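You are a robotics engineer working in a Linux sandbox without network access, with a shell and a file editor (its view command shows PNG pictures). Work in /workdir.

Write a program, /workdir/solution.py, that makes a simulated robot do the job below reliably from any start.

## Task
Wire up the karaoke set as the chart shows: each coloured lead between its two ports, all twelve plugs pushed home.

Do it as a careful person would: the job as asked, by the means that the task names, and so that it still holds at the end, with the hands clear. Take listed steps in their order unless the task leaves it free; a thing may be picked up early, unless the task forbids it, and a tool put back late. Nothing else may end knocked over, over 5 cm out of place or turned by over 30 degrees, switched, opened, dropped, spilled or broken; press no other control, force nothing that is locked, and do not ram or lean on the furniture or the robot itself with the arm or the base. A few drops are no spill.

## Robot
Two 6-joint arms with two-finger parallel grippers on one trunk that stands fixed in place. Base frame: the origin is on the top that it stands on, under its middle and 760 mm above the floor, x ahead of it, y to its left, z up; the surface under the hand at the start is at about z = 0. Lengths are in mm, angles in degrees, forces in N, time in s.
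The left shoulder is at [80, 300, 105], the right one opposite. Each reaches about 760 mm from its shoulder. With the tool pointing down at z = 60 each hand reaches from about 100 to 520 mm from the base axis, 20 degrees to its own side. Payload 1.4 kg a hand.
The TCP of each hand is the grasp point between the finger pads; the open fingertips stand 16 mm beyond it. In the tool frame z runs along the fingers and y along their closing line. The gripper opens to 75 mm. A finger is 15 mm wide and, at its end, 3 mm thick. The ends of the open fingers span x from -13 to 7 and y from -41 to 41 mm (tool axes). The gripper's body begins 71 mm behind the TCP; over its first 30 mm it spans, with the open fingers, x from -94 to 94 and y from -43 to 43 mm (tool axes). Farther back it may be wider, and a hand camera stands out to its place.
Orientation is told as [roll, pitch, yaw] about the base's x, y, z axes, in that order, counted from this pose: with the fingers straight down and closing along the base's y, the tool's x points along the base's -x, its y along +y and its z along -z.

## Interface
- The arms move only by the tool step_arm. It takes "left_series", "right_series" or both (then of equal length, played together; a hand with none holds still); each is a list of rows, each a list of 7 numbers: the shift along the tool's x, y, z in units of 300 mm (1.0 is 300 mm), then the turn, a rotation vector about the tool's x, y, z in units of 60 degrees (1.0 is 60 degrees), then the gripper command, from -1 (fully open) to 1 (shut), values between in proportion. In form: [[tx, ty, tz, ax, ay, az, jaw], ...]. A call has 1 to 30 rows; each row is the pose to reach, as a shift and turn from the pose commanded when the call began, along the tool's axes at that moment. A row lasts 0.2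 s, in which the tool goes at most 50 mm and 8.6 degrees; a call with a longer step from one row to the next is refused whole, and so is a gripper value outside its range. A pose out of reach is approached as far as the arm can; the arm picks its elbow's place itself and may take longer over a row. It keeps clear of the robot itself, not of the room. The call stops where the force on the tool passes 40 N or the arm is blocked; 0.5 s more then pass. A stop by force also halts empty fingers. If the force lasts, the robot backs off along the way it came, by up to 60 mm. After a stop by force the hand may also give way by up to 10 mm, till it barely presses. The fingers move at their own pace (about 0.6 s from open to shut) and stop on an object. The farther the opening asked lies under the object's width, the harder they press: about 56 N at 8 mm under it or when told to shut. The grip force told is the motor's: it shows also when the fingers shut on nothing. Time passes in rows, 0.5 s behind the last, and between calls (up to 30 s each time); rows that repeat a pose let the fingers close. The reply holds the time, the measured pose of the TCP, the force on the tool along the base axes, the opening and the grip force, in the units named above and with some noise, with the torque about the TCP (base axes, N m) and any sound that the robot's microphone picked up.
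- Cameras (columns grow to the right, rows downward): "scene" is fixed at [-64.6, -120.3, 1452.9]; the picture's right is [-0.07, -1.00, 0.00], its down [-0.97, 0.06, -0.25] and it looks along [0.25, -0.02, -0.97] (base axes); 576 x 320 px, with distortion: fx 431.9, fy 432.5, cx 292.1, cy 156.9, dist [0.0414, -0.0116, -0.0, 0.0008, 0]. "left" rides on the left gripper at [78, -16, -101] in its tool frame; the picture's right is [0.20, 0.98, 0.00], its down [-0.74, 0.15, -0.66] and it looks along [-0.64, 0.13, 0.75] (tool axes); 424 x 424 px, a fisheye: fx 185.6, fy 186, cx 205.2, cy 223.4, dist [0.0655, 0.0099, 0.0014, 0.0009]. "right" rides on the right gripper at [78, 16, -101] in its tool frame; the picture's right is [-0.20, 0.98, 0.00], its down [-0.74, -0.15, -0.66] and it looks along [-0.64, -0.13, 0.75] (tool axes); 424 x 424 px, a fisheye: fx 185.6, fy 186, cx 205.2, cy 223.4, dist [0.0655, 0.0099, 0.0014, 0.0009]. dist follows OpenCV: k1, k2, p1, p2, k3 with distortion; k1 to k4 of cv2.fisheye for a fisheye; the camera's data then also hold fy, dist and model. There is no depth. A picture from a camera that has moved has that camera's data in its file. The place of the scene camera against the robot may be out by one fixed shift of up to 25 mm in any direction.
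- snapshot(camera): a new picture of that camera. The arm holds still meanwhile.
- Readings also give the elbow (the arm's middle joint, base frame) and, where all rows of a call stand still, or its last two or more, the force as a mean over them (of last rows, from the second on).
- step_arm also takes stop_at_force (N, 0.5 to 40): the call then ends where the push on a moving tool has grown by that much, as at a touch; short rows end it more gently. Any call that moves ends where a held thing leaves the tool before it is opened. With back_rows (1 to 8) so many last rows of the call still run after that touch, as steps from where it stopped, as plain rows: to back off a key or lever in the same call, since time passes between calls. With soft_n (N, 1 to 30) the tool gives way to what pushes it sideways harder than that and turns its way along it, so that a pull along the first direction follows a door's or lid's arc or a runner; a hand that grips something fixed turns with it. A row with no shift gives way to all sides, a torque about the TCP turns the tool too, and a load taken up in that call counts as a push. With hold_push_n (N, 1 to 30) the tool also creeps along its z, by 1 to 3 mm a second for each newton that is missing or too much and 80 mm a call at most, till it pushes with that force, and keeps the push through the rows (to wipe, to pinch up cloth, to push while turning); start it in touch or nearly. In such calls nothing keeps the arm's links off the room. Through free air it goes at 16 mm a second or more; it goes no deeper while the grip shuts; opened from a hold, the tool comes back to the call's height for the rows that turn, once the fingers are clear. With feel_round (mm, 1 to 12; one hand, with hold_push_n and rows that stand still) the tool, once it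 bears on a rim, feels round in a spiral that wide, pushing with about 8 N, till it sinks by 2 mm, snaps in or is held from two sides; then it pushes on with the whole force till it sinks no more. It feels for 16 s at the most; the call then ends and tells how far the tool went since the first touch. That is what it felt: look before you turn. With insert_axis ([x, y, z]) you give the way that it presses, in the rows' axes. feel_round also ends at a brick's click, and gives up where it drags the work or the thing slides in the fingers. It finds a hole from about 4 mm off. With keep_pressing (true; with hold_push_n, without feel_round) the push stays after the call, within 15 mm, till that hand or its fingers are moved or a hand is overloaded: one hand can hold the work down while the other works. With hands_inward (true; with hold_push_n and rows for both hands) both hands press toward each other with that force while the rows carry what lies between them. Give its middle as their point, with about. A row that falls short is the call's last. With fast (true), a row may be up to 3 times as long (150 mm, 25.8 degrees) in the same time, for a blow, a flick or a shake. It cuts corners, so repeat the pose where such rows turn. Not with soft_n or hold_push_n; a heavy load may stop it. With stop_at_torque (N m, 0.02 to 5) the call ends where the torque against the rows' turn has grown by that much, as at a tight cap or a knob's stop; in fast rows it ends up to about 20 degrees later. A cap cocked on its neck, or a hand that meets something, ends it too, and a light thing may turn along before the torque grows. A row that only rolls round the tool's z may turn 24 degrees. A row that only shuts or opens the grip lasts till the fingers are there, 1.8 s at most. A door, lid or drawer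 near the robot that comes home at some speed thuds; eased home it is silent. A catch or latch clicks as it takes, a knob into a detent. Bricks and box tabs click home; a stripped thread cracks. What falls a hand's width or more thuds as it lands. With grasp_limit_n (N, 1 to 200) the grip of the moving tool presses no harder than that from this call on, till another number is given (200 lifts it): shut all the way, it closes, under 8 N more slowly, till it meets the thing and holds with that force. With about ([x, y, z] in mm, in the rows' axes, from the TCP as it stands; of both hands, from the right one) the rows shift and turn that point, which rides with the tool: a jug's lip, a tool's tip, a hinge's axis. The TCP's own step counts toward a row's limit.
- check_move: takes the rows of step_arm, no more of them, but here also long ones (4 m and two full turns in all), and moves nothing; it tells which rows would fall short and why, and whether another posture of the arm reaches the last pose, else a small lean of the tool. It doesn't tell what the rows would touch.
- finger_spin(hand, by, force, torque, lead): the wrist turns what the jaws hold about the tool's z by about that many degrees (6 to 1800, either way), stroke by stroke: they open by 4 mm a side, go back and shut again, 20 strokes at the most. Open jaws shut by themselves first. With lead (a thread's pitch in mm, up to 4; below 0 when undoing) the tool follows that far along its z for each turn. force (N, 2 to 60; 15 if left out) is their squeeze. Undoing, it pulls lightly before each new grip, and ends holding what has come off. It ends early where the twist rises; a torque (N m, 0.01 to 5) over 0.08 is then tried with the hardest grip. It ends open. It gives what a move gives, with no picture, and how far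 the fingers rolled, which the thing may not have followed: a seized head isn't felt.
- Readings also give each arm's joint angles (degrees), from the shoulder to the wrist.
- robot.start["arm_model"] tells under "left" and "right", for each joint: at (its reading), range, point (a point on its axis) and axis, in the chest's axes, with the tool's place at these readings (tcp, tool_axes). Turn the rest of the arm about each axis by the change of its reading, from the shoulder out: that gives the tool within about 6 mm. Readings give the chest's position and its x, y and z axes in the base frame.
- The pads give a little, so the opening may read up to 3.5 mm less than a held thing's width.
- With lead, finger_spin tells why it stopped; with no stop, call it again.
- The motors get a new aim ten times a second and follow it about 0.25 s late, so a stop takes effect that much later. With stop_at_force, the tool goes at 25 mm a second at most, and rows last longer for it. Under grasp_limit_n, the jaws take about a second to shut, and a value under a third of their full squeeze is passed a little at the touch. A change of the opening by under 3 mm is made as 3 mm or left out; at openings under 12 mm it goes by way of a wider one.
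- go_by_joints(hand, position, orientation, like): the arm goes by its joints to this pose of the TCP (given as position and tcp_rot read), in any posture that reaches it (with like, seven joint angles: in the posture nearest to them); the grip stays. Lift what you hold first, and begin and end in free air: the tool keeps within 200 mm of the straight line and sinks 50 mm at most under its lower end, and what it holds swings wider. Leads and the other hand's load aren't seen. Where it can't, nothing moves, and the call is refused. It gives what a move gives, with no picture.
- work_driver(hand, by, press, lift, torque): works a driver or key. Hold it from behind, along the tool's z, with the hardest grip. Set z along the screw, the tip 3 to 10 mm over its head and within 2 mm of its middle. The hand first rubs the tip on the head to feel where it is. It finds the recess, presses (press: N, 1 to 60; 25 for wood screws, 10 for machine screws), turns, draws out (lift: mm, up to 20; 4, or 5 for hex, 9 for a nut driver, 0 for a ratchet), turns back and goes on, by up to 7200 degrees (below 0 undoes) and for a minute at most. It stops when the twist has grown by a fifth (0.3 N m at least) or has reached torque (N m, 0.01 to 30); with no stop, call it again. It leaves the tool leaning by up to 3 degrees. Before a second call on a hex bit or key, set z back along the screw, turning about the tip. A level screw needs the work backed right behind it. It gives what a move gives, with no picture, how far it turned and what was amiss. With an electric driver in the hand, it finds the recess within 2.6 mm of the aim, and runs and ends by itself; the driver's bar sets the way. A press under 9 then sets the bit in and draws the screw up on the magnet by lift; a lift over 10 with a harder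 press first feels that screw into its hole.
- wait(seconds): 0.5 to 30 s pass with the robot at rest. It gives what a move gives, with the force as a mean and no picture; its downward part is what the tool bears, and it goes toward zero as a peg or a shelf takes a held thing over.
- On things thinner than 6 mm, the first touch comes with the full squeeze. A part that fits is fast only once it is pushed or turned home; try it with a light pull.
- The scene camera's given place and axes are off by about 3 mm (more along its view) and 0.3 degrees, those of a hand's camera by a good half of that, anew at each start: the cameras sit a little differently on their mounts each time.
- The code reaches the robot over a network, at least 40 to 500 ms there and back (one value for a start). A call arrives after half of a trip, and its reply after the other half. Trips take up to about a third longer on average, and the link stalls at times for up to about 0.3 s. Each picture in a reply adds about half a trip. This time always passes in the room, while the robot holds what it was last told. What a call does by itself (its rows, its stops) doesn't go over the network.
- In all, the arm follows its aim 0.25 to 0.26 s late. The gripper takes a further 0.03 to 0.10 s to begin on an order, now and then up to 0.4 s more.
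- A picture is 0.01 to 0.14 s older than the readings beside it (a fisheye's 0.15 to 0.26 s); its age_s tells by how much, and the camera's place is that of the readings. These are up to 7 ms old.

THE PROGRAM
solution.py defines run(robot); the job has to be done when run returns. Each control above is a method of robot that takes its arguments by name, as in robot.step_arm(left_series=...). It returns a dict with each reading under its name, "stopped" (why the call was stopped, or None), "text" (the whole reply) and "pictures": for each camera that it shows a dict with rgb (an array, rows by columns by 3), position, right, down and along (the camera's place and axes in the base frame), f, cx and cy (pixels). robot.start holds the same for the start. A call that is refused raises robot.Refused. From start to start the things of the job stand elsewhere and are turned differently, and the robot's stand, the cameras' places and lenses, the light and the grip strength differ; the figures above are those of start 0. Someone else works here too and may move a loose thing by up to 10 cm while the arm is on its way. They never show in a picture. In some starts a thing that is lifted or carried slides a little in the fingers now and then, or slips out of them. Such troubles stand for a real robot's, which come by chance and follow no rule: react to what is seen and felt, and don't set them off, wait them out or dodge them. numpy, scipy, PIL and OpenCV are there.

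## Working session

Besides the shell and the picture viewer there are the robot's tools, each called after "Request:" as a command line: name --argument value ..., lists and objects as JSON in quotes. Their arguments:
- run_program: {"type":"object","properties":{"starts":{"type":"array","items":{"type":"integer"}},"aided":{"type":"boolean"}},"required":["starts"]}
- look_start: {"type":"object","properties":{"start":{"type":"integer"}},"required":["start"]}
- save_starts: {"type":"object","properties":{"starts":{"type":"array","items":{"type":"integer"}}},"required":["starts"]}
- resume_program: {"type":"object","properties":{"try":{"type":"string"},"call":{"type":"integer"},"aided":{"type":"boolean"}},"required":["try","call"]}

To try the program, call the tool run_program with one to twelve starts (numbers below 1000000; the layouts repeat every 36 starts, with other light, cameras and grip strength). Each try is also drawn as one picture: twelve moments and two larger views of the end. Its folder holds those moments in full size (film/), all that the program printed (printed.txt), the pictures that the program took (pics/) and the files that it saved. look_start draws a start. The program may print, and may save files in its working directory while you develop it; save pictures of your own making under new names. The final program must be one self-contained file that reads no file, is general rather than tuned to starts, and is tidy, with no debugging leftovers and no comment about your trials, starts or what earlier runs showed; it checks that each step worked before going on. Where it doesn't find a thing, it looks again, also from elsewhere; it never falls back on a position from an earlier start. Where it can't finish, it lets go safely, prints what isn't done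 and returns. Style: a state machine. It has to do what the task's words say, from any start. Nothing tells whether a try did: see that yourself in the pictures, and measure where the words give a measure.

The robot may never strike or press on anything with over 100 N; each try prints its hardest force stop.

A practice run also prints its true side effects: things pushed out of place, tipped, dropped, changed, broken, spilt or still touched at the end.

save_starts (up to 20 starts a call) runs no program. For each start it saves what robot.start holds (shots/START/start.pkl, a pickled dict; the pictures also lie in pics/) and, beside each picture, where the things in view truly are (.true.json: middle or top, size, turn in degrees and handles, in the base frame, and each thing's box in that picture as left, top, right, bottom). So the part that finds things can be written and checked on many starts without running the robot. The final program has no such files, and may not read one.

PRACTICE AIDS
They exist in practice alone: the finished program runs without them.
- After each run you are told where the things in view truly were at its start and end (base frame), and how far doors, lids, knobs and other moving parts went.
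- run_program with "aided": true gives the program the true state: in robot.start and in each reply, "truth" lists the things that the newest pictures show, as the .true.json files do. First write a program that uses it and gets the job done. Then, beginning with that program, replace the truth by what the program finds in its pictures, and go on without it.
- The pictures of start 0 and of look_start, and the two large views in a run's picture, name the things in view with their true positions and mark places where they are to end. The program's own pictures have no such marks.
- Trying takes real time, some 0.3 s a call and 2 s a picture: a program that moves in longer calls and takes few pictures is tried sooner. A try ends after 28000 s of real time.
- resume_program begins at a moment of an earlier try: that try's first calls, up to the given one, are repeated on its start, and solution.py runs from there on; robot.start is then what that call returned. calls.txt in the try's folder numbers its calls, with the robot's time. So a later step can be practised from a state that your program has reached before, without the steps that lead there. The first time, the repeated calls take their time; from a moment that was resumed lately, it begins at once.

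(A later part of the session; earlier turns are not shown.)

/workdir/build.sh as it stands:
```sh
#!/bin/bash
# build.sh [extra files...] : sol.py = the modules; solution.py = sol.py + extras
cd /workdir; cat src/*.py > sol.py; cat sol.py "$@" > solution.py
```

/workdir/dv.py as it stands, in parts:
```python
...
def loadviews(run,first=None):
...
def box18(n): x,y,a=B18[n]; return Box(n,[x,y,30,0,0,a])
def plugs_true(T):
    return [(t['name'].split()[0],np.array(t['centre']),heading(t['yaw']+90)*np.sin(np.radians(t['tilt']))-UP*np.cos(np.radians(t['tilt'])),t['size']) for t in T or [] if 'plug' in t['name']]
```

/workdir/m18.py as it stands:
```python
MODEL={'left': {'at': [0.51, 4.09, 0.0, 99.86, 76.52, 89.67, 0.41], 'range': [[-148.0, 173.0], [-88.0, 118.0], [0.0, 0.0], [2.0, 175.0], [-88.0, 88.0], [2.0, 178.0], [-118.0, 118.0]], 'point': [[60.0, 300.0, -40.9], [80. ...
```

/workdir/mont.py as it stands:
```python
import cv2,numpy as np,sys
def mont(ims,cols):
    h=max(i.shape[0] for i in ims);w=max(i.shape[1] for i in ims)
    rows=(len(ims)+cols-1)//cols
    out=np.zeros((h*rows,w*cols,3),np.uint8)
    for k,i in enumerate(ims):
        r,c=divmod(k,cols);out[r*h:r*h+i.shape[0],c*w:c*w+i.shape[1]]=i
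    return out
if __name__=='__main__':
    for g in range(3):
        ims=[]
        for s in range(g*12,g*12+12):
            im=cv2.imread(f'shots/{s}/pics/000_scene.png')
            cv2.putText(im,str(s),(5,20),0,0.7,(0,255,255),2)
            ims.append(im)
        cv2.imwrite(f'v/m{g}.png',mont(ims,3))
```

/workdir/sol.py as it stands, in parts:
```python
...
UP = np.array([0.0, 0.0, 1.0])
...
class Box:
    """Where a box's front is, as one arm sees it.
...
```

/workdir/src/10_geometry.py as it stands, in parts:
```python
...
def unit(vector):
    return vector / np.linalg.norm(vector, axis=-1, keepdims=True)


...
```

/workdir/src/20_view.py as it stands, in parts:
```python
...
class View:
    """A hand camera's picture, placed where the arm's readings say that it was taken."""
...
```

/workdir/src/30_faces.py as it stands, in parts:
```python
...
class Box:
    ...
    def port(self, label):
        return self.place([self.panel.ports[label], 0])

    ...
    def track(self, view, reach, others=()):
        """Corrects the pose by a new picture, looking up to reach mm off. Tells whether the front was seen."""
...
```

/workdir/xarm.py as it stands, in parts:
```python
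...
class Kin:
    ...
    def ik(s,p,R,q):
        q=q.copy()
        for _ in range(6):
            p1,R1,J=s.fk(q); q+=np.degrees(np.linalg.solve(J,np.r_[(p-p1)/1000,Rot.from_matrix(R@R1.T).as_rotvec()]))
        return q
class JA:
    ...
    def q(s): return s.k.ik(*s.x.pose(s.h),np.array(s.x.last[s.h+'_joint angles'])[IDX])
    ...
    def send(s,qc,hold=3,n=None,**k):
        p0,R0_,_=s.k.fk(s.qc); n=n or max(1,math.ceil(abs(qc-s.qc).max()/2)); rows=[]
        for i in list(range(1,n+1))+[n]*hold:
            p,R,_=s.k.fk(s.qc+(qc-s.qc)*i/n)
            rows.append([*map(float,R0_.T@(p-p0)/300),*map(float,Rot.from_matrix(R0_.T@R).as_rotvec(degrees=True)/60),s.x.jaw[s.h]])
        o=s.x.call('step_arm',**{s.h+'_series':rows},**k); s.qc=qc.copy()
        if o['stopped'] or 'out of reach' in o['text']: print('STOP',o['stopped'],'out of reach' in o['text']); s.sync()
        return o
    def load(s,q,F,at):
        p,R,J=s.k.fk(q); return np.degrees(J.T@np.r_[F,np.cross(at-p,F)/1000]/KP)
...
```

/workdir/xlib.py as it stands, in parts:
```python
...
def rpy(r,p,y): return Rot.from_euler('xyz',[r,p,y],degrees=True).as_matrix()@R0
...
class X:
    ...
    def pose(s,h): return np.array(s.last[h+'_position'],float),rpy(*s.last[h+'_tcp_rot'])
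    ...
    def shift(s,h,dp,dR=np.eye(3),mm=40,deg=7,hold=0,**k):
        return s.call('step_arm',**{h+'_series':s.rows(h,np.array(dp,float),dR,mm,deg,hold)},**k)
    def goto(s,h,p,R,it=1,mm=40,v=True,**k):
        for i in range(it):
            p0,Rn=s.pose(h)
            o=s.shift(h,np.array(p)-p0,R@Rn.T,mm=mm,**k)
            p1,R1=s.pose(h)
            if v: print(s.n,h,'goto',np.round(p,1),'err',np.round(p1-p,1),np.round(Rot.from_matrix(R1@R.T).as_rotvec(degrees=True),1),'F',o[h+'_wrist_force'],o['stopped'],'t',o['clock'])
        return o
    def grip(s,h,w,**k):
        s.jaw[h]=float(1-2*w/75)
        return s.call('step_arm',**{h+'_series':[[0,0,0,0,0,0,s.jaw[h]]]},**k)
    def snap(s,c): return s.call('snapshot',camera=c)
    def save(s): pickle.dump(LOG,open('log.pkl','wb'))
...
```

View /workdir/start0/pics/000_scene.png

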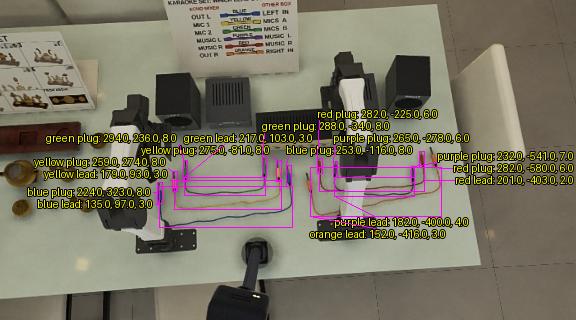

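```bash
cd /workdir && cat runs/015_start18/printed.txt | cut -c1-220 | head -80; ls runs; ls runs/015_start18 runs/015_start18/pics; cat mm.py zz.py up.py
```

```text
RED MUSIC
down [263.2, -630.4, 26.6] [0.3, -45.1, -0.6] F [-0.77, 0.74, 1.01] [0.01, 0.01, 0.02] 
down [263.5, -631.1, 24.6] [0.2, -45.2, -0.5] F [-0.85, 0.16, 0.83] [0.0, 0.03, 0.04] 
down [263.7, -630.8, 21.3] [0.1, -45.2, -0.5] F [-1.37, 0.63, 1.89] [-0.13, -0.02, 0.01] 
down [263.6, -630.8, 21.1] [0.1, -45.2, -0.5] F [-1.27, 0.51, 4.24] [-0.02, 0.07, -0.03] 
down [263.6, -630.9, 21.0] [0.2, -45.2, -0.6] F [-1.74, 0.19, 5.16] [-0.07, 0.08, -0.04] 
lifted [263.9, -630.8, 54.5] [1.1, -44.8, -1.0] F [-0.35, 0.38, -1.65] [-0.03, 0.01, 0.03] 10.5
   true [281.0, -625.0, 39.0] 0.0 89 [33.0, 46.0]
at [406.1, -457.2, 44.3] [-0.2, -44.9, -1.5] F [-1.84, 0.14, 0.1] [0.03, 0.04, 0.05]    true [421.0, -456.0, 30.0] -2.0 88 [22.0, 37.0]
F0.0 tip [ 1.87  1.38 -1.17]  [408.0, -455.9, 43.2] [-0.1, -44.8, -1.5] F [-2.75, 0.92, -0.22] [0.01, 0.03, 0.04]    true [423.0, -454.0, 29.0] -2.0 88 [22.0, 36.0]
F0.0 tip [ 4.49 -0.02 -0.1 ]  [410.6, -457.3, 44.2] [-0.2, -44.9, -1.4] F [-2.36, 1.34, -0.48] [0.0, 0.02, 0.05]    true [426.0, -456.0, 30.0] -2.0 88 [23.0, 37.0]
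F0.0 tip [ 6.08 -0.58 -0.48]  [412.2, -457.7, 43.9] [-0.2, -44.8, -1.6] F [-3.07, 1.21, -0.42] [-0.02, -0.01, 0.04]    true [427.0, -456.0, 30.0] -2.0 88 [22.0, 37.0]
F0.0 tip [ 6.21 -0.36 -1.21]  [412.4, -457.4, 43.4] [-0.1, -44.5, -1.8] F [-3.86, 0.44, -0.02] [-0.01, -0.09, 0.09]    true [427.0, -456.0, 29.0] -2.0 88 [21.0, 37.0]
F1.5 tip [ 6.54  0.14 -0.82]  [412.7, -456.9, 43.7] [0.0, -44.6, -1.9] F [-1.5, -1.54, 0.66] [0.01, 0.01, -0.01]    true [427.0, -456.0, 29.0] -2.0 88 [21.0, 37.0]
F3.0 tip [ 6.83  0.04 -0.64]  [413.0, -457.0, 43.9] [-0.2, -44.6, -1.7] F [-3.04, -0.13, 0.16] [0.02, 0.09, 0.01]    true [427.0, -456.0, 29.0] -2.0 88 [21.0, 37.0]
F4.5 tip [ 7.05  0.22 -0.66]  [413.2, -456.9, 43.8] [-0.2, -44.7, -1.6] F [-6.59, 1.31, 0.22] [-0.02, 0.1, -0.03]    true [427.0, -456.0, 29.0] -2.0 88 [21.0, 37.0]
F6.0 tip [ 7.37  0.4  -0.28]  [413.5, -456.8, 44.1] [-0.2, -44.8, -1.5] F [-5.55, -0.52, 0.49] [0.04, 0.16, -0.02]    true [427.0, -456.0, 29.0] -2.0 88 [21.0, 37.0]
F7.5 tip [7.87 0.4  0.22]  [414.0, -456.8, 44.6] [-0.2, -44.8, -1.5] F [-9.7, 0.75, 0.86] [-0.04, 0.03, -0.03]    true [427.0, -456.0, 29.0] -2.0 88 [21.0, 37.0]
F9.0 tip [12.55  1.02  2.85]  [418.4, -456.5, 46.3] [-0.5, -46.0, -0.8] F [-9.21, 0.52, -0.86] [0.06, 0.21, 0.02]    true [432.0, -456.0, 31.0] -2.0 90 [24.0, 37.0]
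F9.0 tip [17.63  1.35  2.31]  [423.5, -456.2, 45.8] [-1.1, -46.0, -0.2] F [-9.19, 0.82, -3.74] [-0.03, 0.17, 0.04]    true [437.0, -456.0, 30.0] -2.0 90 [23.0, 37.0]
F9.0 tip [20.62  0.23  2.11]  [426.5, -457.1, 45.7] [-1.4, -45.9, -0.2] F [-12.65, 1.71, -1.74] [-0.05, -0.02, 0.1]    true [440.0, -457.0, 30.0] -2.0 90 [23.0, 37.0]
F9.0 tip [20.89 -0.04  1.94]  [426.9, -457.5, 45.9] [-0.9, -45.4, -0.5] F [-11.55, 2.24, -0.39] [-0.06, 0.06, 0.07]    true [440.0, -457.0, 30.0] -2.0 89 [23.0, 37.0]
F10.5 tip [24.9  -1.15  2.63]  [430.8, -458.7, 46.2] [-1.1, -45.9, -0.2] F [-10.32, 0.97, -3.77] [0.01, 0.33, 0.09]    true [444.0, -458.0, 30.0] -2.0 90 [23.0, 37.0]
F10.5 tip [31.5  -1.81  2.91]  [437.4, -459.6, 46.4] [-1.1, -46.0, 0.1] F [-8.58, 0.14, -4.11] [0.03, 0.31, 0.13]    true [450.0, -459.0, 30.0] -2.0 90 [23.0, 37.0]
F10.5 tip [41.54 -2.48  4.15]  [447.3, -460.3, 47.2] [-1.7, -46.6, 0.7] F [-8.96, 0.57, -4.13] [0.01, 0.35, 0.12]    true [460.0, -460.0, 31.0] -1.0 90 [24.0, 38.0]
relaxed [445.2, -461.7, 44.7] [-1.9, -46.0, 0.7] F [-0.61, -0.93, 1.07] [0.08, -0.01, 0.13]    true [460.0, -460.0, 30.0] -1.0 90 [23.0, 37.0]
ORANGE SPK
down [200.4, -668.0, 26.5] [-0.2, -47.2, -2.1] F [-0.83, -0.76, 1.29] [-0.02, 0.07, 0.01] 
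down [201.2, -667.6, 23.8] [-0.1, -47.2, -2.2] F [-0.89, -0.61, 1.13] [0.02, 0.04, 0.0] 
down [200.8, -668.2, 22.0] [-0.1, -47.2, -2.3] F [-0.58, 0.16, 2.13] [-0.04, 0.09, 0.0] 
down [200.8, -668.2, 21.8] [-0.1, -47.2, -2.3] F [-1.26, -0.24, 4.18] [0.01, 0.09, -0.01] 
down [200.8, -668.2, 21.6] [-0.1, -47.4, -2.3] F [-1.96, -0.26, 5.86] [-0.03, 0.11, -0.01] 
lifted [201.7, -666.8, 53.9] [1.5, -47.3, -3.6] F [-0.45, 0.18, -1.78] [-0.01, -0.01, 0.02] 13.9
no truth
no truth
Traceback (most recent call last):
  File "solution.py", line 128, in run
    insert(x,h,'orange plug',*port((461.3,-582.1,-10.1),0,29.8),47,fmax=16); leave(x,h)
    ~~~~~~^^^^^^^^^^^^^^^^^^^^^^^^^^^^^^^^^^^^^^^^^^^^^^^^^^^^^^^^^^^^^^^^^
  File "solution.py", line 97, in insert
    yaw=math.degrees(math.atan2(n[1],n[0])); t=tru(x,h,name,0); L=t['size'][2]; pin=L-42
                                                                  ~^^^^^^^^
TypeError: 'NoneType' object is not subscriptable
002_start1
004_start0
005_start18
005_start25
005_start9
006_start18
007_start18
008_start18
009_start18
010_start18
011_start18
012_start18
013_start18
014_start18
015_start18
runs/015_start18:
calls.txt
film
film.png
log.pkl
pics
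printed.txt
solution.py

runs/015_start18/pics:
000_left.json
000_left.png
000_right.json
000_right.png
000_scene.json
000_scene.png
006_right.json
006_right.png
009_right.json
009_right.png
018_right.json
018_right.png
020_right.json
020_right.png
021_right.json
021_right.png
024_right.json
024_right.png
027_right.json
027_right.png
029_right.json
029_right.png
031_right.json
031_right.png
033_right.json
033_right.png
036_right.json
036_right.png
038_right.json
038_right.png
040_right.json
040_right.png
042_right.json
042_right.png
045_right.json
045_right.png
047_right.json
047_right.png
049_right.json
049_right.png
051_right.json
051_right.png
054_right.json
054_right.png
056_right.json
056_right.png
058_right.json
058_right.png
060_right.json
060_right.png
063_right.json
063_right.png
065_right.json
065_right.png
067_right.json
067_right.png
069_right.json
069_right.png
073_right.json
073_right.png
078_right.json
078_right.png
084_right.json
084_right.png
087_right.json
087_right.png
095_right.json
095_right.png
098_right.json
098_right.png
099_right.json
099_right.png
import sys,cv2,glob
from mont import mont
# mm.py out cols scale files...
out,cols,s=sys.argv[1],int(sys.argv[2]),float(sys.argv[3])
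ims=[]
for f in sys.argv[4:]:
    im=cv2.imread(f)
    if 'scene' not in f and 'film' not in f: im=im[::-1,::-1]
    im=cv2.resize(im,None,fx=s,fy=s,interpolation=cv2.INTER_CUBIC)
    cv2.putText(im,f.split('/')[-1][:-4],(5,20),0,0.6,(0,255,255),1)
    ims.append(im)
cv2.imwrite(out,mont(ims,cols))
import sys,cv2,numpy as np
from mont import mont
# zz.py out cols scale half files... : crop around the finger tips, upright
out,cols,s,r=sys.argv[1],int(sys.argv[2]),float(sys.argv[3]),int(sys.argv[4])
ims=[]
for f in sys.argv[5:]:
    im=cv2.imread(f); cx,cy=205,205
    im=im[cy-r:cy+r,cx-r:cx+r][::-1,::-1]
    im=cv2.resize(np.uint8(255*(im/255.)**.65),None,fx=s,fy=s,interpolation=cv2.INTER_CUBIC)
    cv2.putText(im,f.split('/')[-1][:-4],(5,20),0,0.6,(0,255,255),1)
    ims.append(im)
cv2.imwrite(out,mont(ims,cols))
import sys,cv2
src,dst,s=sys.argv[1],sys.argv[2],float(sys.argv[3])
im=cv2.imread(src)
if len(sys.argv)>4:
    x0,y0,x1,y1=map(int,sys.argv[4:8]); im=im[y0:y1,x0:x1]
cv2.imwrite(dst,cv2.resize(im,None,fx=s,fy=s,interpolation=cv2.INTER_CUBIC))
```

```bash
cd /workdir && python3 -c "
import json
for t in json.load(open('shots/18/pics/000_scene.true.json')) if isinstance(json.load(open('shots/18/pics/000_scene.true.json')),list) else json.load(open('shots/18/pics/000_scene.true.json')).values(): print(t)
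" | cut -c1-250; python3 zz.py v/a.png 4 2.2 85 runs/015_start18/pics/0{29,36,45,49,51,54,56,60,63,65,67,69}_right.png
```

```text
0.0
[{'name': 'blue lead', 'centre': [170.0, 43.0, 3.0], 'corners': [[158.0, 253.0, 2.0], [177.0, -169.0, 2.0], [247.0, -175.0, 8.0], [231.0, 265.0, 8.0]], 'top_z': 8.0, 'box': [192, 141, 310, 237]}, {'name': 'blue plug', 'centre': [281.0, -175.0, 8.0], 
```

View /workdir/v/a.png

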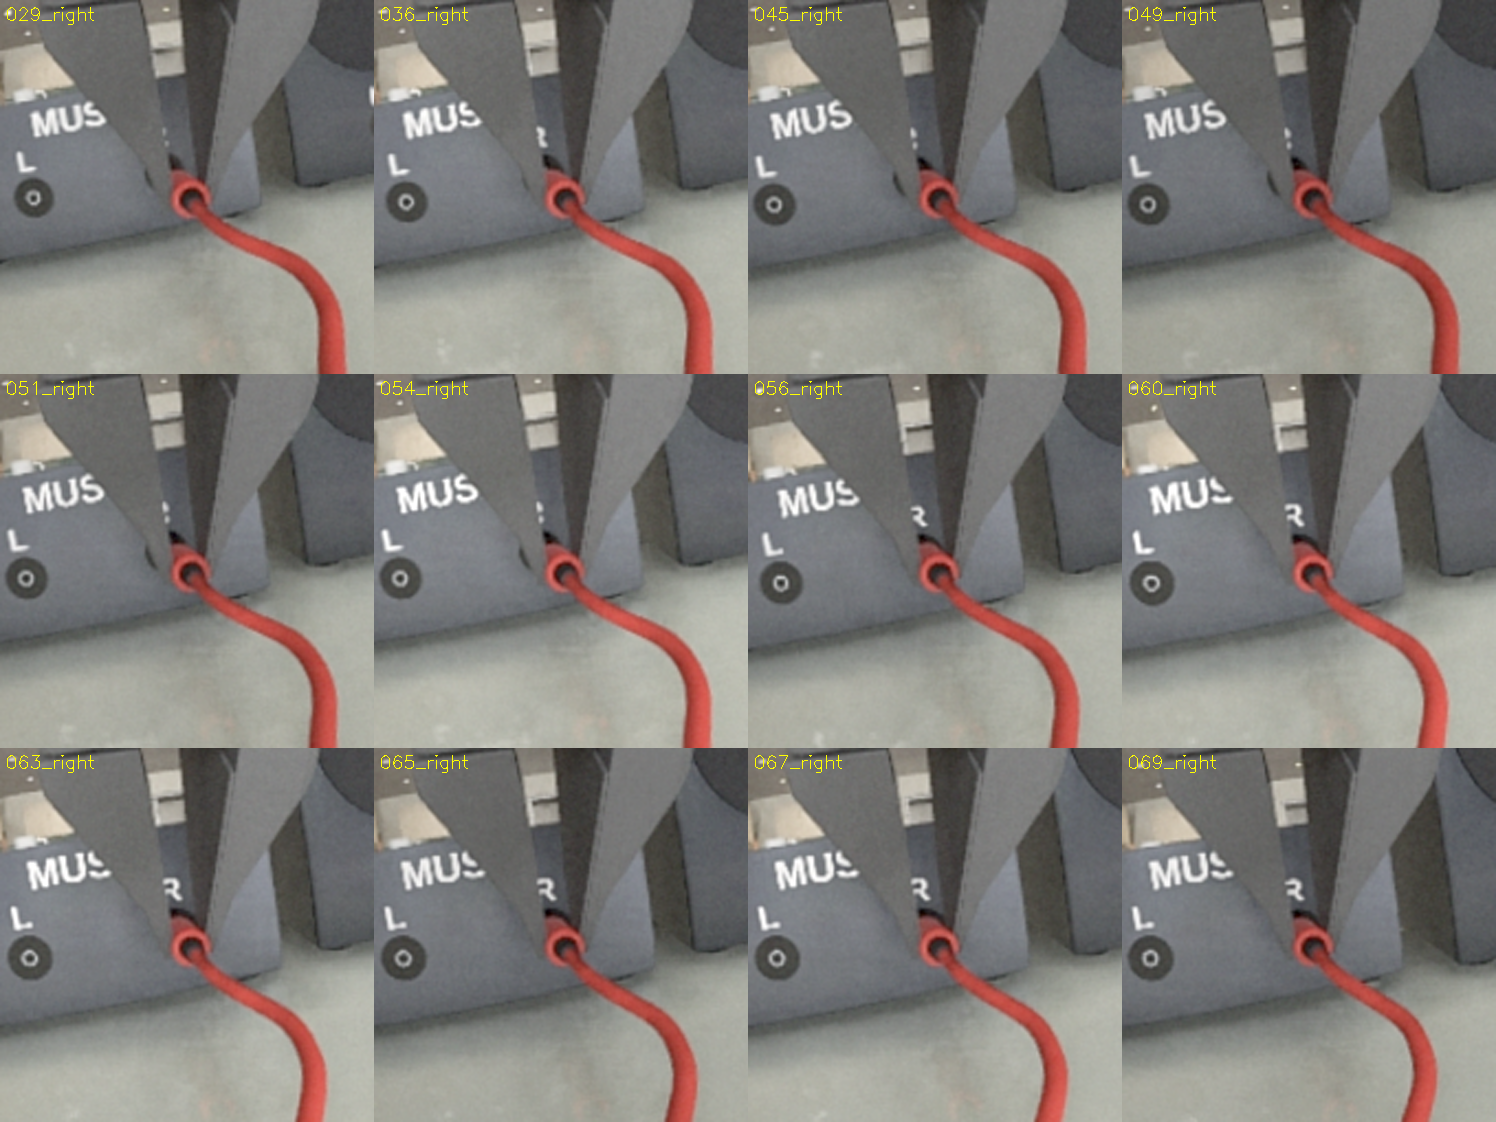

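```bash
cd /workdir && cat > t2.py <<'EOF'
from dv import *
V=loadviews('015_start18')
b=box18('MUSIC')
for v in V:
    if not 20<v.call<75: continue
    ok=b.track(v,8)
    P=[p for p in plugs_true(v.truth) if p[0]=='red']; P=min(P,key=lambda p:np.linalg.norm(p[1]-v.tool_position)) if P else None
    print(v.call,ok,b.pose,'port-tcp',b.port('R')-v.tool_position,'%.1f'%b.score,P[1] if P else '')
EOF
./build.sh; python3 t2.py; python3 -c "
import json
d=json.load(open('shots/18/pics/000_scene.true.json'))
for t in list(d.values())[1]: print(t['name'],t['centre'],t.get('yaw'))
"
```

```text
21 True [ 458.72 -426.49   32.02   -2.06   -0.32    0.73] port-tcp [ 74.7    4.24 -19.7 ] 4.6 [ 400. -459.   38.]
23 True [ 457.5  -425.36   32.7    -1.98   -0.14    0.49] port-tcp [ 62.95   1.16 -11.36] 3.6 [ 410. -455.   31.]
25 True [ 457.53 -425.19   32.86   -2.06    0.11    0.41] port-tcp [58.64  1.83 -8.86] 3.6 [ 414. -455.   29.]
27 True [ 458.24 -425.     32.72   -1.96    0.13    0.5 ] port-tcp [ 53.1    3.22 -11.35] 3.6 [ 421. -457.   31.]
29 True [ 457.59 -425.14   32.68   -1.92   -0.05    0.46] port-tcp [ 51.73   2.08 -10.61] 3.6 [ 421. -456.   30.]
31 True [ 457.36 -425.28   32.76   -1.84   -0.25    0.25] port-tcp [49.48  0.63 -9.48] 3.6 [ 423. -454.   29.]
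33 True [ 457.48 -425.21   32.55   -1.95   -0.3     0.26] port-tcp [ 47.01   2.11 -10.63] 3.6 [ 426. -456.   30.]
35 True [ 457.34 -425.31   32.57   -2.     -0.17    0.19] port-tcp [ 45.23   2.4  -10.28] 3.6 [ 427. -456.   30.]
37 True [ 457.55 -424.92   32.86   -1.85   -0.21    0.21] port-tcp [45.26  2.5  -9.57] 3.6 [ 427. -456.   29.]
39 True [ 457.76 -424.77   33.25   -1.82   -0.33    0.22] port-tcp [45.17  2.14 -9.5 ] 3.6 [ 427. -456.   29.]
41 True [ 458.05 -424.72   33.35   -1.87   -0.36    0.24] port-tcp [45.17  2.3  -9.57] 3.6 [ 427. -456.   29.]
43 True [ 458.38 -424.61   33.6    -1.92   -0.35    0.33] port-tcp [45.34  2.3  -9.19] 3.6 [ 427. -456.   29.]
45 True [ 458.77 -424.41   33.76   -1.95   -0.38    0.43] port-tcp [45.49  2.41 -9.32] 3.6 [ 427. -456.   29.]
47 True [ 459.2  -424.22   33.94   -1.85   -0.5     0.46] port-tcp [45.44  2.59 -9.69] 3.6 [ 427. -456.   29.]
49 True [ 461.26 -426.54   34.56   -2.02   -0.45    1.08] port-tcp [ 43.41  -0.01 -10.68] 4.4 [ 432. -456.   31.]
51 True [ 461.68 -426.86   34.62   -1.97   -0.48    1.5 ] port-tcp [ 38.96  -0.63 -10.15] 4.5 [ 437. -456.   30.]
53 True [ 462.61 -427.65   34.56   -1.88   -0.61    1.89] port-tcp [ 37.09  -0.52 -10.16] 4.6 [ 440. -457.   30.]
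55 True [ 463.01 -428.17   34.38   -1.87   -0.73    2.13] port-tcp [ 37.22  -0.63 -10.54] 4.6 [ 440. -457.   30.]
57 True [ 465.97 -429.21   34.88   -1.97   -0.72    2.57] port-tcp [ 36.5   -0.46 -10.29] 4.5 [ 444. -458.   30.]
59 True [ 471.65 -430.11   34.85   -1.94   -0.77    3.09] port-tcp [ 35.85  -0.45 -10.54] 4.5 [ 450. -459.   30.]
61 True [ 481.2  -431.09   36.01   -1.93   -0.62    3.6 ] port-tcp [ 35.77  -0.71 -10.18] 4.5 [ 460. -460.   31.]
64 True [ 479.9  -431.83   32.91   -1.98   -0.53    3.81] port-tcp [ 36.68  -0.04 -10.75] 4.5 [ 460. -460.   30.]
68 True [ 480.99 -435.76   33.29   -1.65   -1.36    4.39] port-tcp [101.87  -4.86 -81.75] 6.3 [ 460. -461.   30.]
73 False [ 480.99 -435.76   33.29   -1.65   -1.36    4.39] port-tcp [283.57 203.44 -56.15] 6.3 [ 460. -461.   30.]
blue lead [170.0, 43.0, 3.0] None
blue plug [281.0, -175.0, 8.0] -90.0
blue plug [265.0, 266.0, 8.0] -89.0
yellow lead [171.0, 47.0, 5.0] None
yellow plug [273.0, -129.0, 8.0] -90.0
yellow plug [240.0, 228.0, 8.0] -86.0
green lead [174.0, 54.0, 3.0] None
green plug [241.0, -90.0, 8.0] -98.0
green plug [249.0, 180.0, 8.0] -98.0
purple lead [208.0, -460.0, 2.0] None
purple plug [268.0, -320.0, 6.0] -86.0
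purple plug [275.0, -593.0, 6.0] -87.0
red lead [201.0, -452.0, 2.0] None
red plug [282.0, -275.0, 6.0] -90.0
red plug [282.0, -630.0, 6.0] -90.0
orange lead [133.0, -445.0, 3.0] None
```

```bash
cd /workdir && sed -n 25,34p runs/015_start18/calls.txt | cut -c1-200; cat > e13.py <<'EOF'
def look(x,h,b,lab):
    o=x.snap(h); p,R=x.pose(h); v=View(o['pictures'][h],p,R,x.last[h+'_width']); ok=b.track(v,8)
    return b.port(lab)-p
def push(x,h,b,lab,reach,pin,down,fmax=20,side=0):
    a=JA(x,h,MODEL); p0,Rd=x.pose(h); n=b.inward*[1,1,0]; n=unit(n); s=np.cross(UP,n)
    tip=Rd.T@(n*reach-UP*10.3); F=0; bias=np.zeros(6); gap=None; trim=np.zeros(3); b0=b.pose[:3].copy()
    for k in range(40):
        r=look(x,h,b,lab); p,R=x.pose(h); e=r-R@tip; g=e@n; o=x.last; f=np.array(o.get(h+'_mean force',[0,0,0]))
        print('F%.1f'%F,'gap %.1f side %.1f up %.1f'%(g,e@s,e[2]),'box',b.pose[:3]-b0,'%.1f'%b.pose[5],'f',f,o[h+'_moment'],o[h+'_tcp_rot'],o.get('heard',''))
        if o.get('heard') or F>fmax or (b.pose[:3]-b0)@n>25: break
        if gap is not None and gap-g<1.0 and (p-pl)@n<2: F+=1.5
        gap=g; pl=p; t=p+R@tip; q=a.q(); inside=g<-3
        base=t if g<.3 else t+e-n*g
        qd=a.k.ik(base+n*2.5-Rd@tip,Rd,q)
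        if g>.3: bias+=.5*(a.k.ik(base-Rd@tip,Rd,q)-q)
        if inside: trim+=.6*np.array([0,0,f[2]-down*min(1,F/6)])+.5*s*(f@s)
        a.send(qd+bias+a.load(qd,F*n+trim,t))
    a.send(a.q()); a.send(a.q())
def run(robot):
    x=X(robot); x.jaw['right']=1.
    try:
        b=Box('MUSIC',[457.5,-425.2,32.7,-2,0,.4]); h='right'
        look(x,h,b,'R'); x.shift(h,[0,2,0],hold=3)
        push(x,h,b,'R',45.3,14,5)
        x.grip(h,30); x.shift(h,[-25,0,25],hold=1); x.snap(h)
    finally: x.save()
EOF
./build.sh xlib.py xarm.py xdo.py m18.py e13.py
```

```text
25 24.0 s snapshot
26 25.4 s step_arm
27 25.6 s snapshot
28 27.0 s step_arm
29 27.1 s snapshot
30 28.6 s step_arm
31 28.7 s snapshot
32 30.2 s step_arm
33 30.3 s snapshot
34 31.8 s step_arm
```

Request:
resume_program --try "015_start18" --call 28

```text
start 18: the program ran to its end; ended at 69 s after 48 calls; force stops 0; side effects: none; picture: runs/016_start18/film.png
truly, at the start (base frame, mm): blue lead middle [170.0, 43.0, 3.0]; blue plug middle [281.0, -175.0, 8.0], turned -90.0 degrees; blue plug middle [265.0, 266.0, 8.0], turned -89.0 degrees; yellow lead middle [171.0, 47.0, 5.0]; yellow plug middle [273.0, -129.0, 8.0], turned -90.0 degrees; yellow plug middle [240.0, 228.0, 8.0], turned -86.0 degrees; green lead middle [174.0, 54.0, 3.0]; green plug middle [241.0, -90.0, 8.0], turned -98.0 degrees; green plug middle [249.0, 180.0, 8.0], turned -98.0 degrees; purple lead middle [208.0, -460.0, 2.0]; purple plug middle [268.0, -320.0, 6.0], turned -86.0 degrees; purple plug middle [275.0, -593.0, 6.0], turned -87.0 degrees; red lead middle [201.0, -452.0, 2.0]; red plug middle [282.0, -275.0, 6.0], turned -90.0 degrees; red plug middle [282.0, -630.0, 6.0], turned -90.0 degrees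; orange lead middle [133.0, -445.0, 3.0]
truly, at the end (base frame, mm): blue lead middle [170.0, 43.0, 3.0]; blue plug middle [281.0, -175.0, 8.0], turned -90.0 degrees; blue plug middle [265.0, 266.0, 8.0], turned -89.0 degrees; yellow lead middle [171.0, 47.0, 5.0]; yellow plug middle [273.0, -129.0, 8.0], turned -90.0 degrees; yellow plug middle [240.0, 228.0, 8.0], turned -86.0 degrees; green lead middle [174.0, 54.0, 3.0]; green plug middle [241.0, -90.0, 8.0], turned -98.0 degrees; green plug middle [249.0, 180.0, 8.0], turned -98.0 degrees; purple lead middle [208.0, -460.0, 2.0]; purple plug middle [268.0, -320.0, 6.0], turned -86.0 degrees; purple plug middle [275.0, -593.0, 6.0], turned -87.0 degrees; red lead middle [275.0, -363.0, 8.0]; red plug middle [283.0, -269.0, 6.0], turned -119.0 degrees; red plug middle [469.0, -454.0, 30.0], turned -90.0 degrees; orange lead middle [133.0, -445.0, 3.0]
0.01, 0.03] [-0.2, -44.9, -1.5] 
F0.0 gap 3.6 side -0.2 up 0.8 box [-0.12 -0.05 -0.06] 0.0 f [-2.86  1.01 -0.59] [0.02, -0.01, 0.07] [-0.1, -44.8, -1.5] 
F0.0 gap 2.7 side 0.7 up 0.0 box [ 0.11  0.06 -0.15] 0.0 f [-2.27  0.86 -0.33] [-0.06, 0.03, 0.05] [-0.2, -44.9, -1.5] 
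F1.5 gap -1.2 side -0.5 up -2.5 box [0.17 0.07 0.07] -0.0 f [-3.03  0.64 -0.99] [-0.07, -0.07, 0.06] [-0.4, -45.4, -1.3] 
F1.5 gap -1.7 side -0.7 up -1.5 box [0.44 0.26 0.35] 0.2 f [-3.09  0.75 -0.72] [-0.04, -0.05, 0.01] [-0.2, -44.8, -1.6] 
F3.0 gap -3.2 side -1.1 up -1.3 box [0.72 0.36 0.58] 0.3 f [-2.8  -0.84 -0.16] [0.05, 0.08, 0.05] [-0.3, -44.9, -1.4] 
F3.0 gap -3.0 side -1.1 up -1.4 box [ 0.71  0.16 -0.16] 0.3 f [-4.78  1.06  1.74] [0.01, -0.01, 0.05] [-0.3, -44.8, -1.5] 
F4.5 gap -3.7 side -0.9 up -1.0 box [ 0.66  0.58 -0.01] 0.3 f [-5.72  0.84  2.28] [0.02, -0.05, 0.0] [-0.6, -44.7, -1.5] 
F6.0 gap -5.0 side -1.2 up -1.4 box [ 0.36  1.02 -0.54] 0.2 f [-8.25  0.32  3.75] [-0.02, -0.17, -0.07] [-0.3, -44.6, -1.6] 
F6.0 gap -4.9 side -1.2 up -1.2 box [ 0.47  1.22 -0.7 ] 0.3 f [-7.02 -0.89  5.05] [0.02, -0.05, -0.04] [-0.3, -44.6, -1.6] 
F7.5 gap -6.8 side -0.8 up -0.9 box [ 0.47  1.26 -0.06] 0.3 f [-7.25 -0.48  4.18] [0.04, -0.03, -0.01] [-1.1, -44.8, -1.1] 
F7.5 gap -8.2 side -1.3 up -0.5 box [ 0.29  0.76 -0.51] 0.2 f [-10.7    0.97   5.48] [-0.01, -0.16, 0.03] [-0.7, -44.8, -1.4] 
F7.5 gap -8.3 side -1.3 up 0.2 box [ 0.27  0.81 -0.52] 0.3 f [-9.06  0.61  6.42] [0.0, 0.01, -0.1] [-0.5, -44.6, -1.5] 
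F9.0 gap -8.5 side -1.5 up -0.3 box [ 0.9   1.09 -0.36] 0.3 f [-12.06   0.25   5.29] [-0.01, -0.11, 0.01] [-0.4, -44.8, -1.5] 
F10.5 gap -8.8 side -0.9 up 0.2 box [1.23 1.87 0.25] 0.3 f [-14.32   0.31   4.15] [-0.02, -0.16, 0.03] [-0.2, -44.6, -1.5] 
F12.0 gap -9.0 side -1.0 up 0.2 box [1.51 2.12 0.44] 0.3 f [-13.82  -0.92   5.16] [0.02, -0.04, -0.02] [-0.3, -44.7, -1.4] 
F13.5 gap -9.0 side -1.1 up 0.6 box [1.91 2.02 0.86] 0.4 f [-16.66  -0.03   4.12] [-0.02, -0.14, 0.03] [-0.2, -44.6, -1.4] 
F15.0 gap -9.1 side -1.0 up 0.5 box [2.26 2.23 0.94] 0.5 f [-15.42  -1.55   6.18] [0.12, 0.05, 0.06] [-0.3, -44.7, -1.3] 
F16.5 gap -11.4 side -1.2 up -0.0 box [14.36  0.84  2.6 ] 1.2 f [-11.31  -0.43   0.55] [-0.04, 0.33, -0.02] [-2.3, -47.3, 0.9] 
F16.5 gap -14.2 side -1.8 up 1.6 box [22.8   0.47  1.97] 0.9 f [-11.83   0.1    1.71] [-0.04, 0.14, 0.13] [-2.2, -46.4, 0.9] 
F16.5 gap -16.5 side -2.2 up 2.6 box [27.7   0.31  1.07] 0.4 f [-14.83   0.21   5.73] [0.0, 0.02, 0.19] [-1.2, -45.7, 0.3]
```

```bash
cd /workdir && ls runs/016_start18/pics | tail -5; f=$(ls runs/016_start18/pics/*_right.png | tail -1); python3 zz.py v/a.png 2 4 100 $f runs/015_start18/pics/073_right.png; python3 - <<'EOF'
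import pickle
L=pickle.load(open('/workdir/runs/016_start18/log.pkl','rb'))
for n,a,o in L[-12:]:
    print(n,[l for l in o['text'].split('\n') if not l.startswith(('left_','right_','chest','clock','left joints','right joints'))], o.get('right_width'))
EOF
```

```text
081_right.png
083_right.json
083_right.png
089_right.json
089_right.png
snapshot ['taken'] None
step_arm [] 10.5
snapshot ['taken'] None
step_arm [] 10.5
snapshot ['taken'] None
step_arm [] 10.5
snapshot ['taken'] None
step_arm [] 10.5
step_arm [] 10.5
step_arm [] 29.4
step_arm [] 29.4
snapshot ['taken'] None
```

View /workdir/v/a.png

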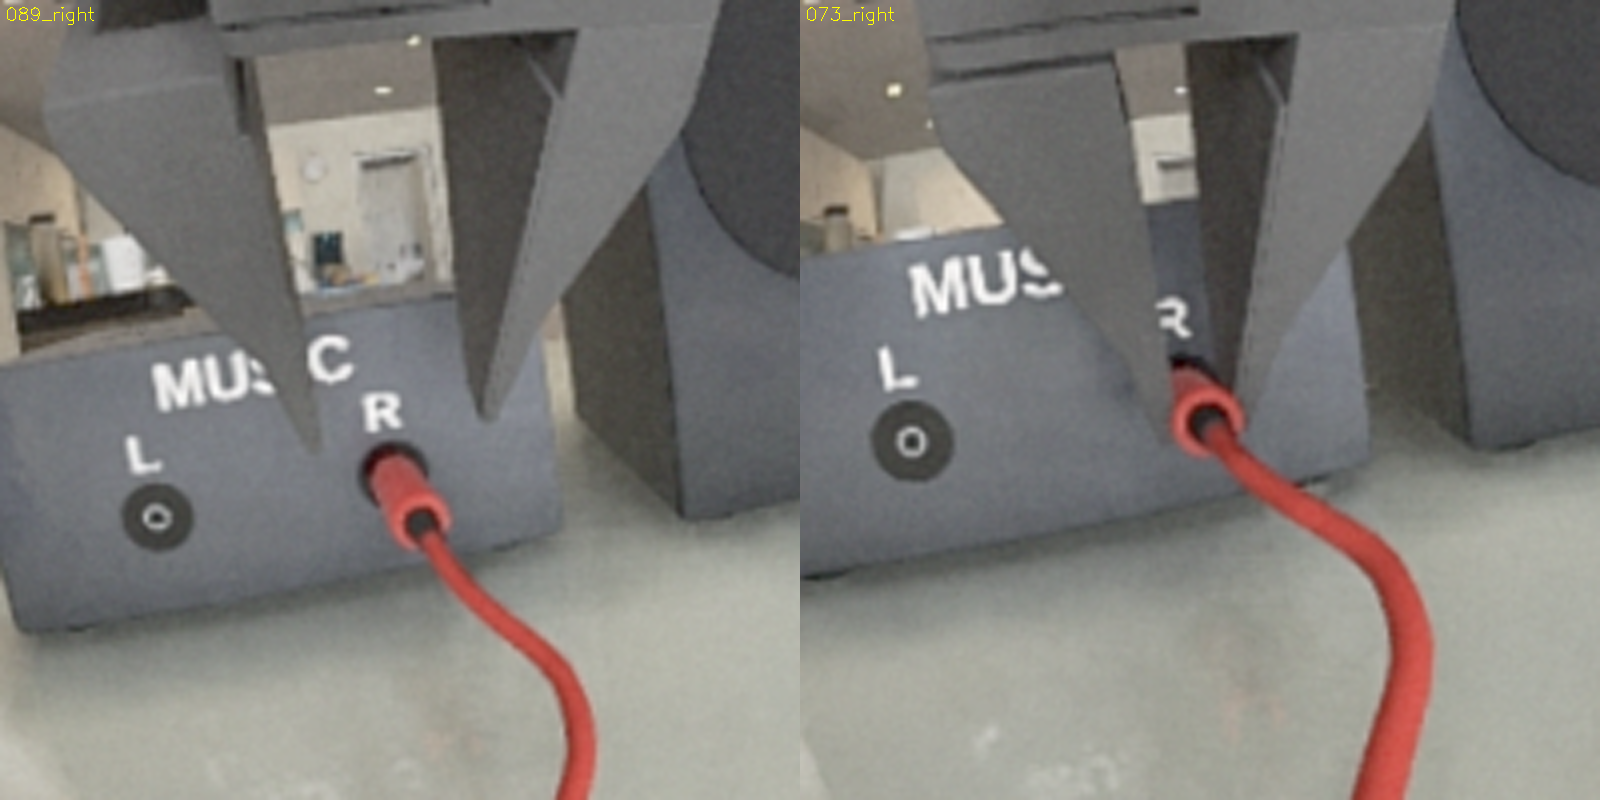

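```bash
cd /workdir && tail -1 runs/016_start18/calls.txt; cat > e14.py <<'EOF'
def run(robot):
    x=X(robot); x.jaw['right']=-1.; h='right'
    try:
        x.shift(h,[-30,0,40]); x.goto(h,[440,-470,120],rpy(0,-20,60)); x.goto(h,[462,-440,90],rpy(0,-10,80),it=2); x.snap(h)
        x.goto(h,[462,-430,70],rpy(0,-10,90),it=2); x.snap(h)
    finally: x.save()
EOF
./build.sh xlib.py xarm.py xdo.py m18.py e14.py; head -c 600 runs/016_start18/printed.txt
```

```text
76 69.0 s snapshot
F0.0 gap 4.7 side -0.7 up 0.1 box [-0.1   0.06 -0.06] 0.1 f [-0.14 -1.06  0.26] [0.05, 0.01, 0.03] [-0.2, -44.9, -1.5] 
F0.0 gap 3.6 side -0.2 up 0.8 box [-0.12 -0.05 -0.06] 0.0 f [-2.86  1.01 -0.59] [0.02, -0.01, 0.07] [-0.1, -44.8, -1.5] 
F0.0 gap 2.7 side 0.7 up 0.0 box [ 0.11  0.06 -0.15] 0.0 f [-2.27  0.86 -0.33] [-0.06, 0.03, 0.05] [-0.2, -44.9, -1.5] 
F1.5 gap -1.2 side -0.5 up -2.5 box [0.17 0.07 0.07] -0.0 f [-3.03  0.64 -0.99] [-0.07, -0.07, 0.06] [-0.4, -45.4, -1.3] 
F1.5 gap -1.7 side -0.7 up -1.5 box [0.44 0.26 0.35] 0.2 f [-3.09  0.75 -0.72] [-0.04, -0.05, 0.01] [-0.2, -44.8, -1.
```

Request:
resume_program --try "016_start18" --call 76

```text
start 18: the program ran to its end; ended at 78 s after 8 calls; force stops 0; side effects: kk songs is still touched; picture: runs/017_start18/film.png
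truly, at the start (base frame, mm): blue lead middle [170.0, 43.0, 3.0]; blue plug middle [281.0, -175.0, 8.0], turned -90.0 degrees; blue plug middle [265.0, 266.0, 8.0], turned -89.0 degrees; yellow lead middle [171.0, 47.0, 5.0]; yellow plug middle [273.0, -129.0, 8.0], turned -90.0 degrees; yellow plug middle [240.0, 228.0, 8.0], turned -86.0 degrees; green lead middle [174.0, 54.0, 3.0]; green plug middle [241.0, -90.0, 8.0], turned -98.0 degrees; green plug middle [249.0, 180.0, 8.0], turned -98.0 degrees; purple lead middle [208.0, -460.0, 2.0]; purple plug middle [268.0, -320.0, 6.0], turned -86.0 degrees; purple plug middle [275.0, -593.0, 6.0], turned -87.0 degrees; red lead middle [201.0, -452.0, 2.0]; red plug middle [282.0, -275.0, 6.0], turned -90.0 degrees; red plug middle [282.0, -630.0, 6.0], turned -90.0 degrees; orange lead middle [133.0, -445.0, 3.0]
truly, at the end (base frame, mm): blue lead middle [170.0, 43.0, 3.0]; blue plug middle [281.0, -175.0, 8.0], turned -90.0 degrees; blue plug middle [265.0, 266.0, 8.0], turned -89.0 degrees; yellow lead middle [171.0, 47.0, 5.0]; yellow plug middle [273.0, -129.0, 8.0], turned -90.0 degrees; yellow plug middle [240.0, 228.0, 8.0], turned -86.0 degrees; green lead middle [174.0, 54.0, 3.0]; green plug middle [241.0, -90.0, 8.0], turned -98.0 degrees; green plug middle [249.0, 180.0, 8.0], turned -98.0 degrees; purple lead middle [208.0, -460.0, 2.0]; purple plug middle [268.0, -320.0, 6.0], turned -86.0 degrees; purple plug middle [275.0, -593.0, 6.0], turned -87.0 degrees; red lead middle [275.0, -363.0, 8.0]; red plug middle [283.0, -269.0, 6.0], turned -119.0 degrees; red plug middle [469.0, -454.0, 30.0], turned -90.0 degrees; orange lead middle [133.0, -445.0, 3.0]
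2 right goto [ 440 -470  120] err [-9.1 -2.8  4.9] [ 0.3  1.3 -1.2] F [-10.2, 4.0, -3.1] None t 73.2
3 right goto [ 462 -440   90] err [10.6  1.2  1.3] [-0.5 -1.9  1. ] F [7.1, -2.6, 2.1] None t 74.6
4 right goto [ 462 -440   90] err [ 6.1 -0.3  1. ] [-0.3 -1.1  0.6] F [3.5, -0.1, 1.0] None t 75.4
6 right goto [ 462 -430   70] err [  4.8 -10.9  18.1] [-2.1 -3.  -1.1] F [-4.4, 0.3, 3.5] None t 76.6
7 right goto [ 462 -430   70] err [  4.6 -10.3  17.2] [-2.3 -3.1 -0.7] F [2.6, -4.7, 11.7] None t 77.4
```

```bash
cd /workdir && python3 zz.py v/a.png 2 4 100 $(ls runs/017_start18/pics/*_right.png | tail -2)
```

```text
(no output)
```

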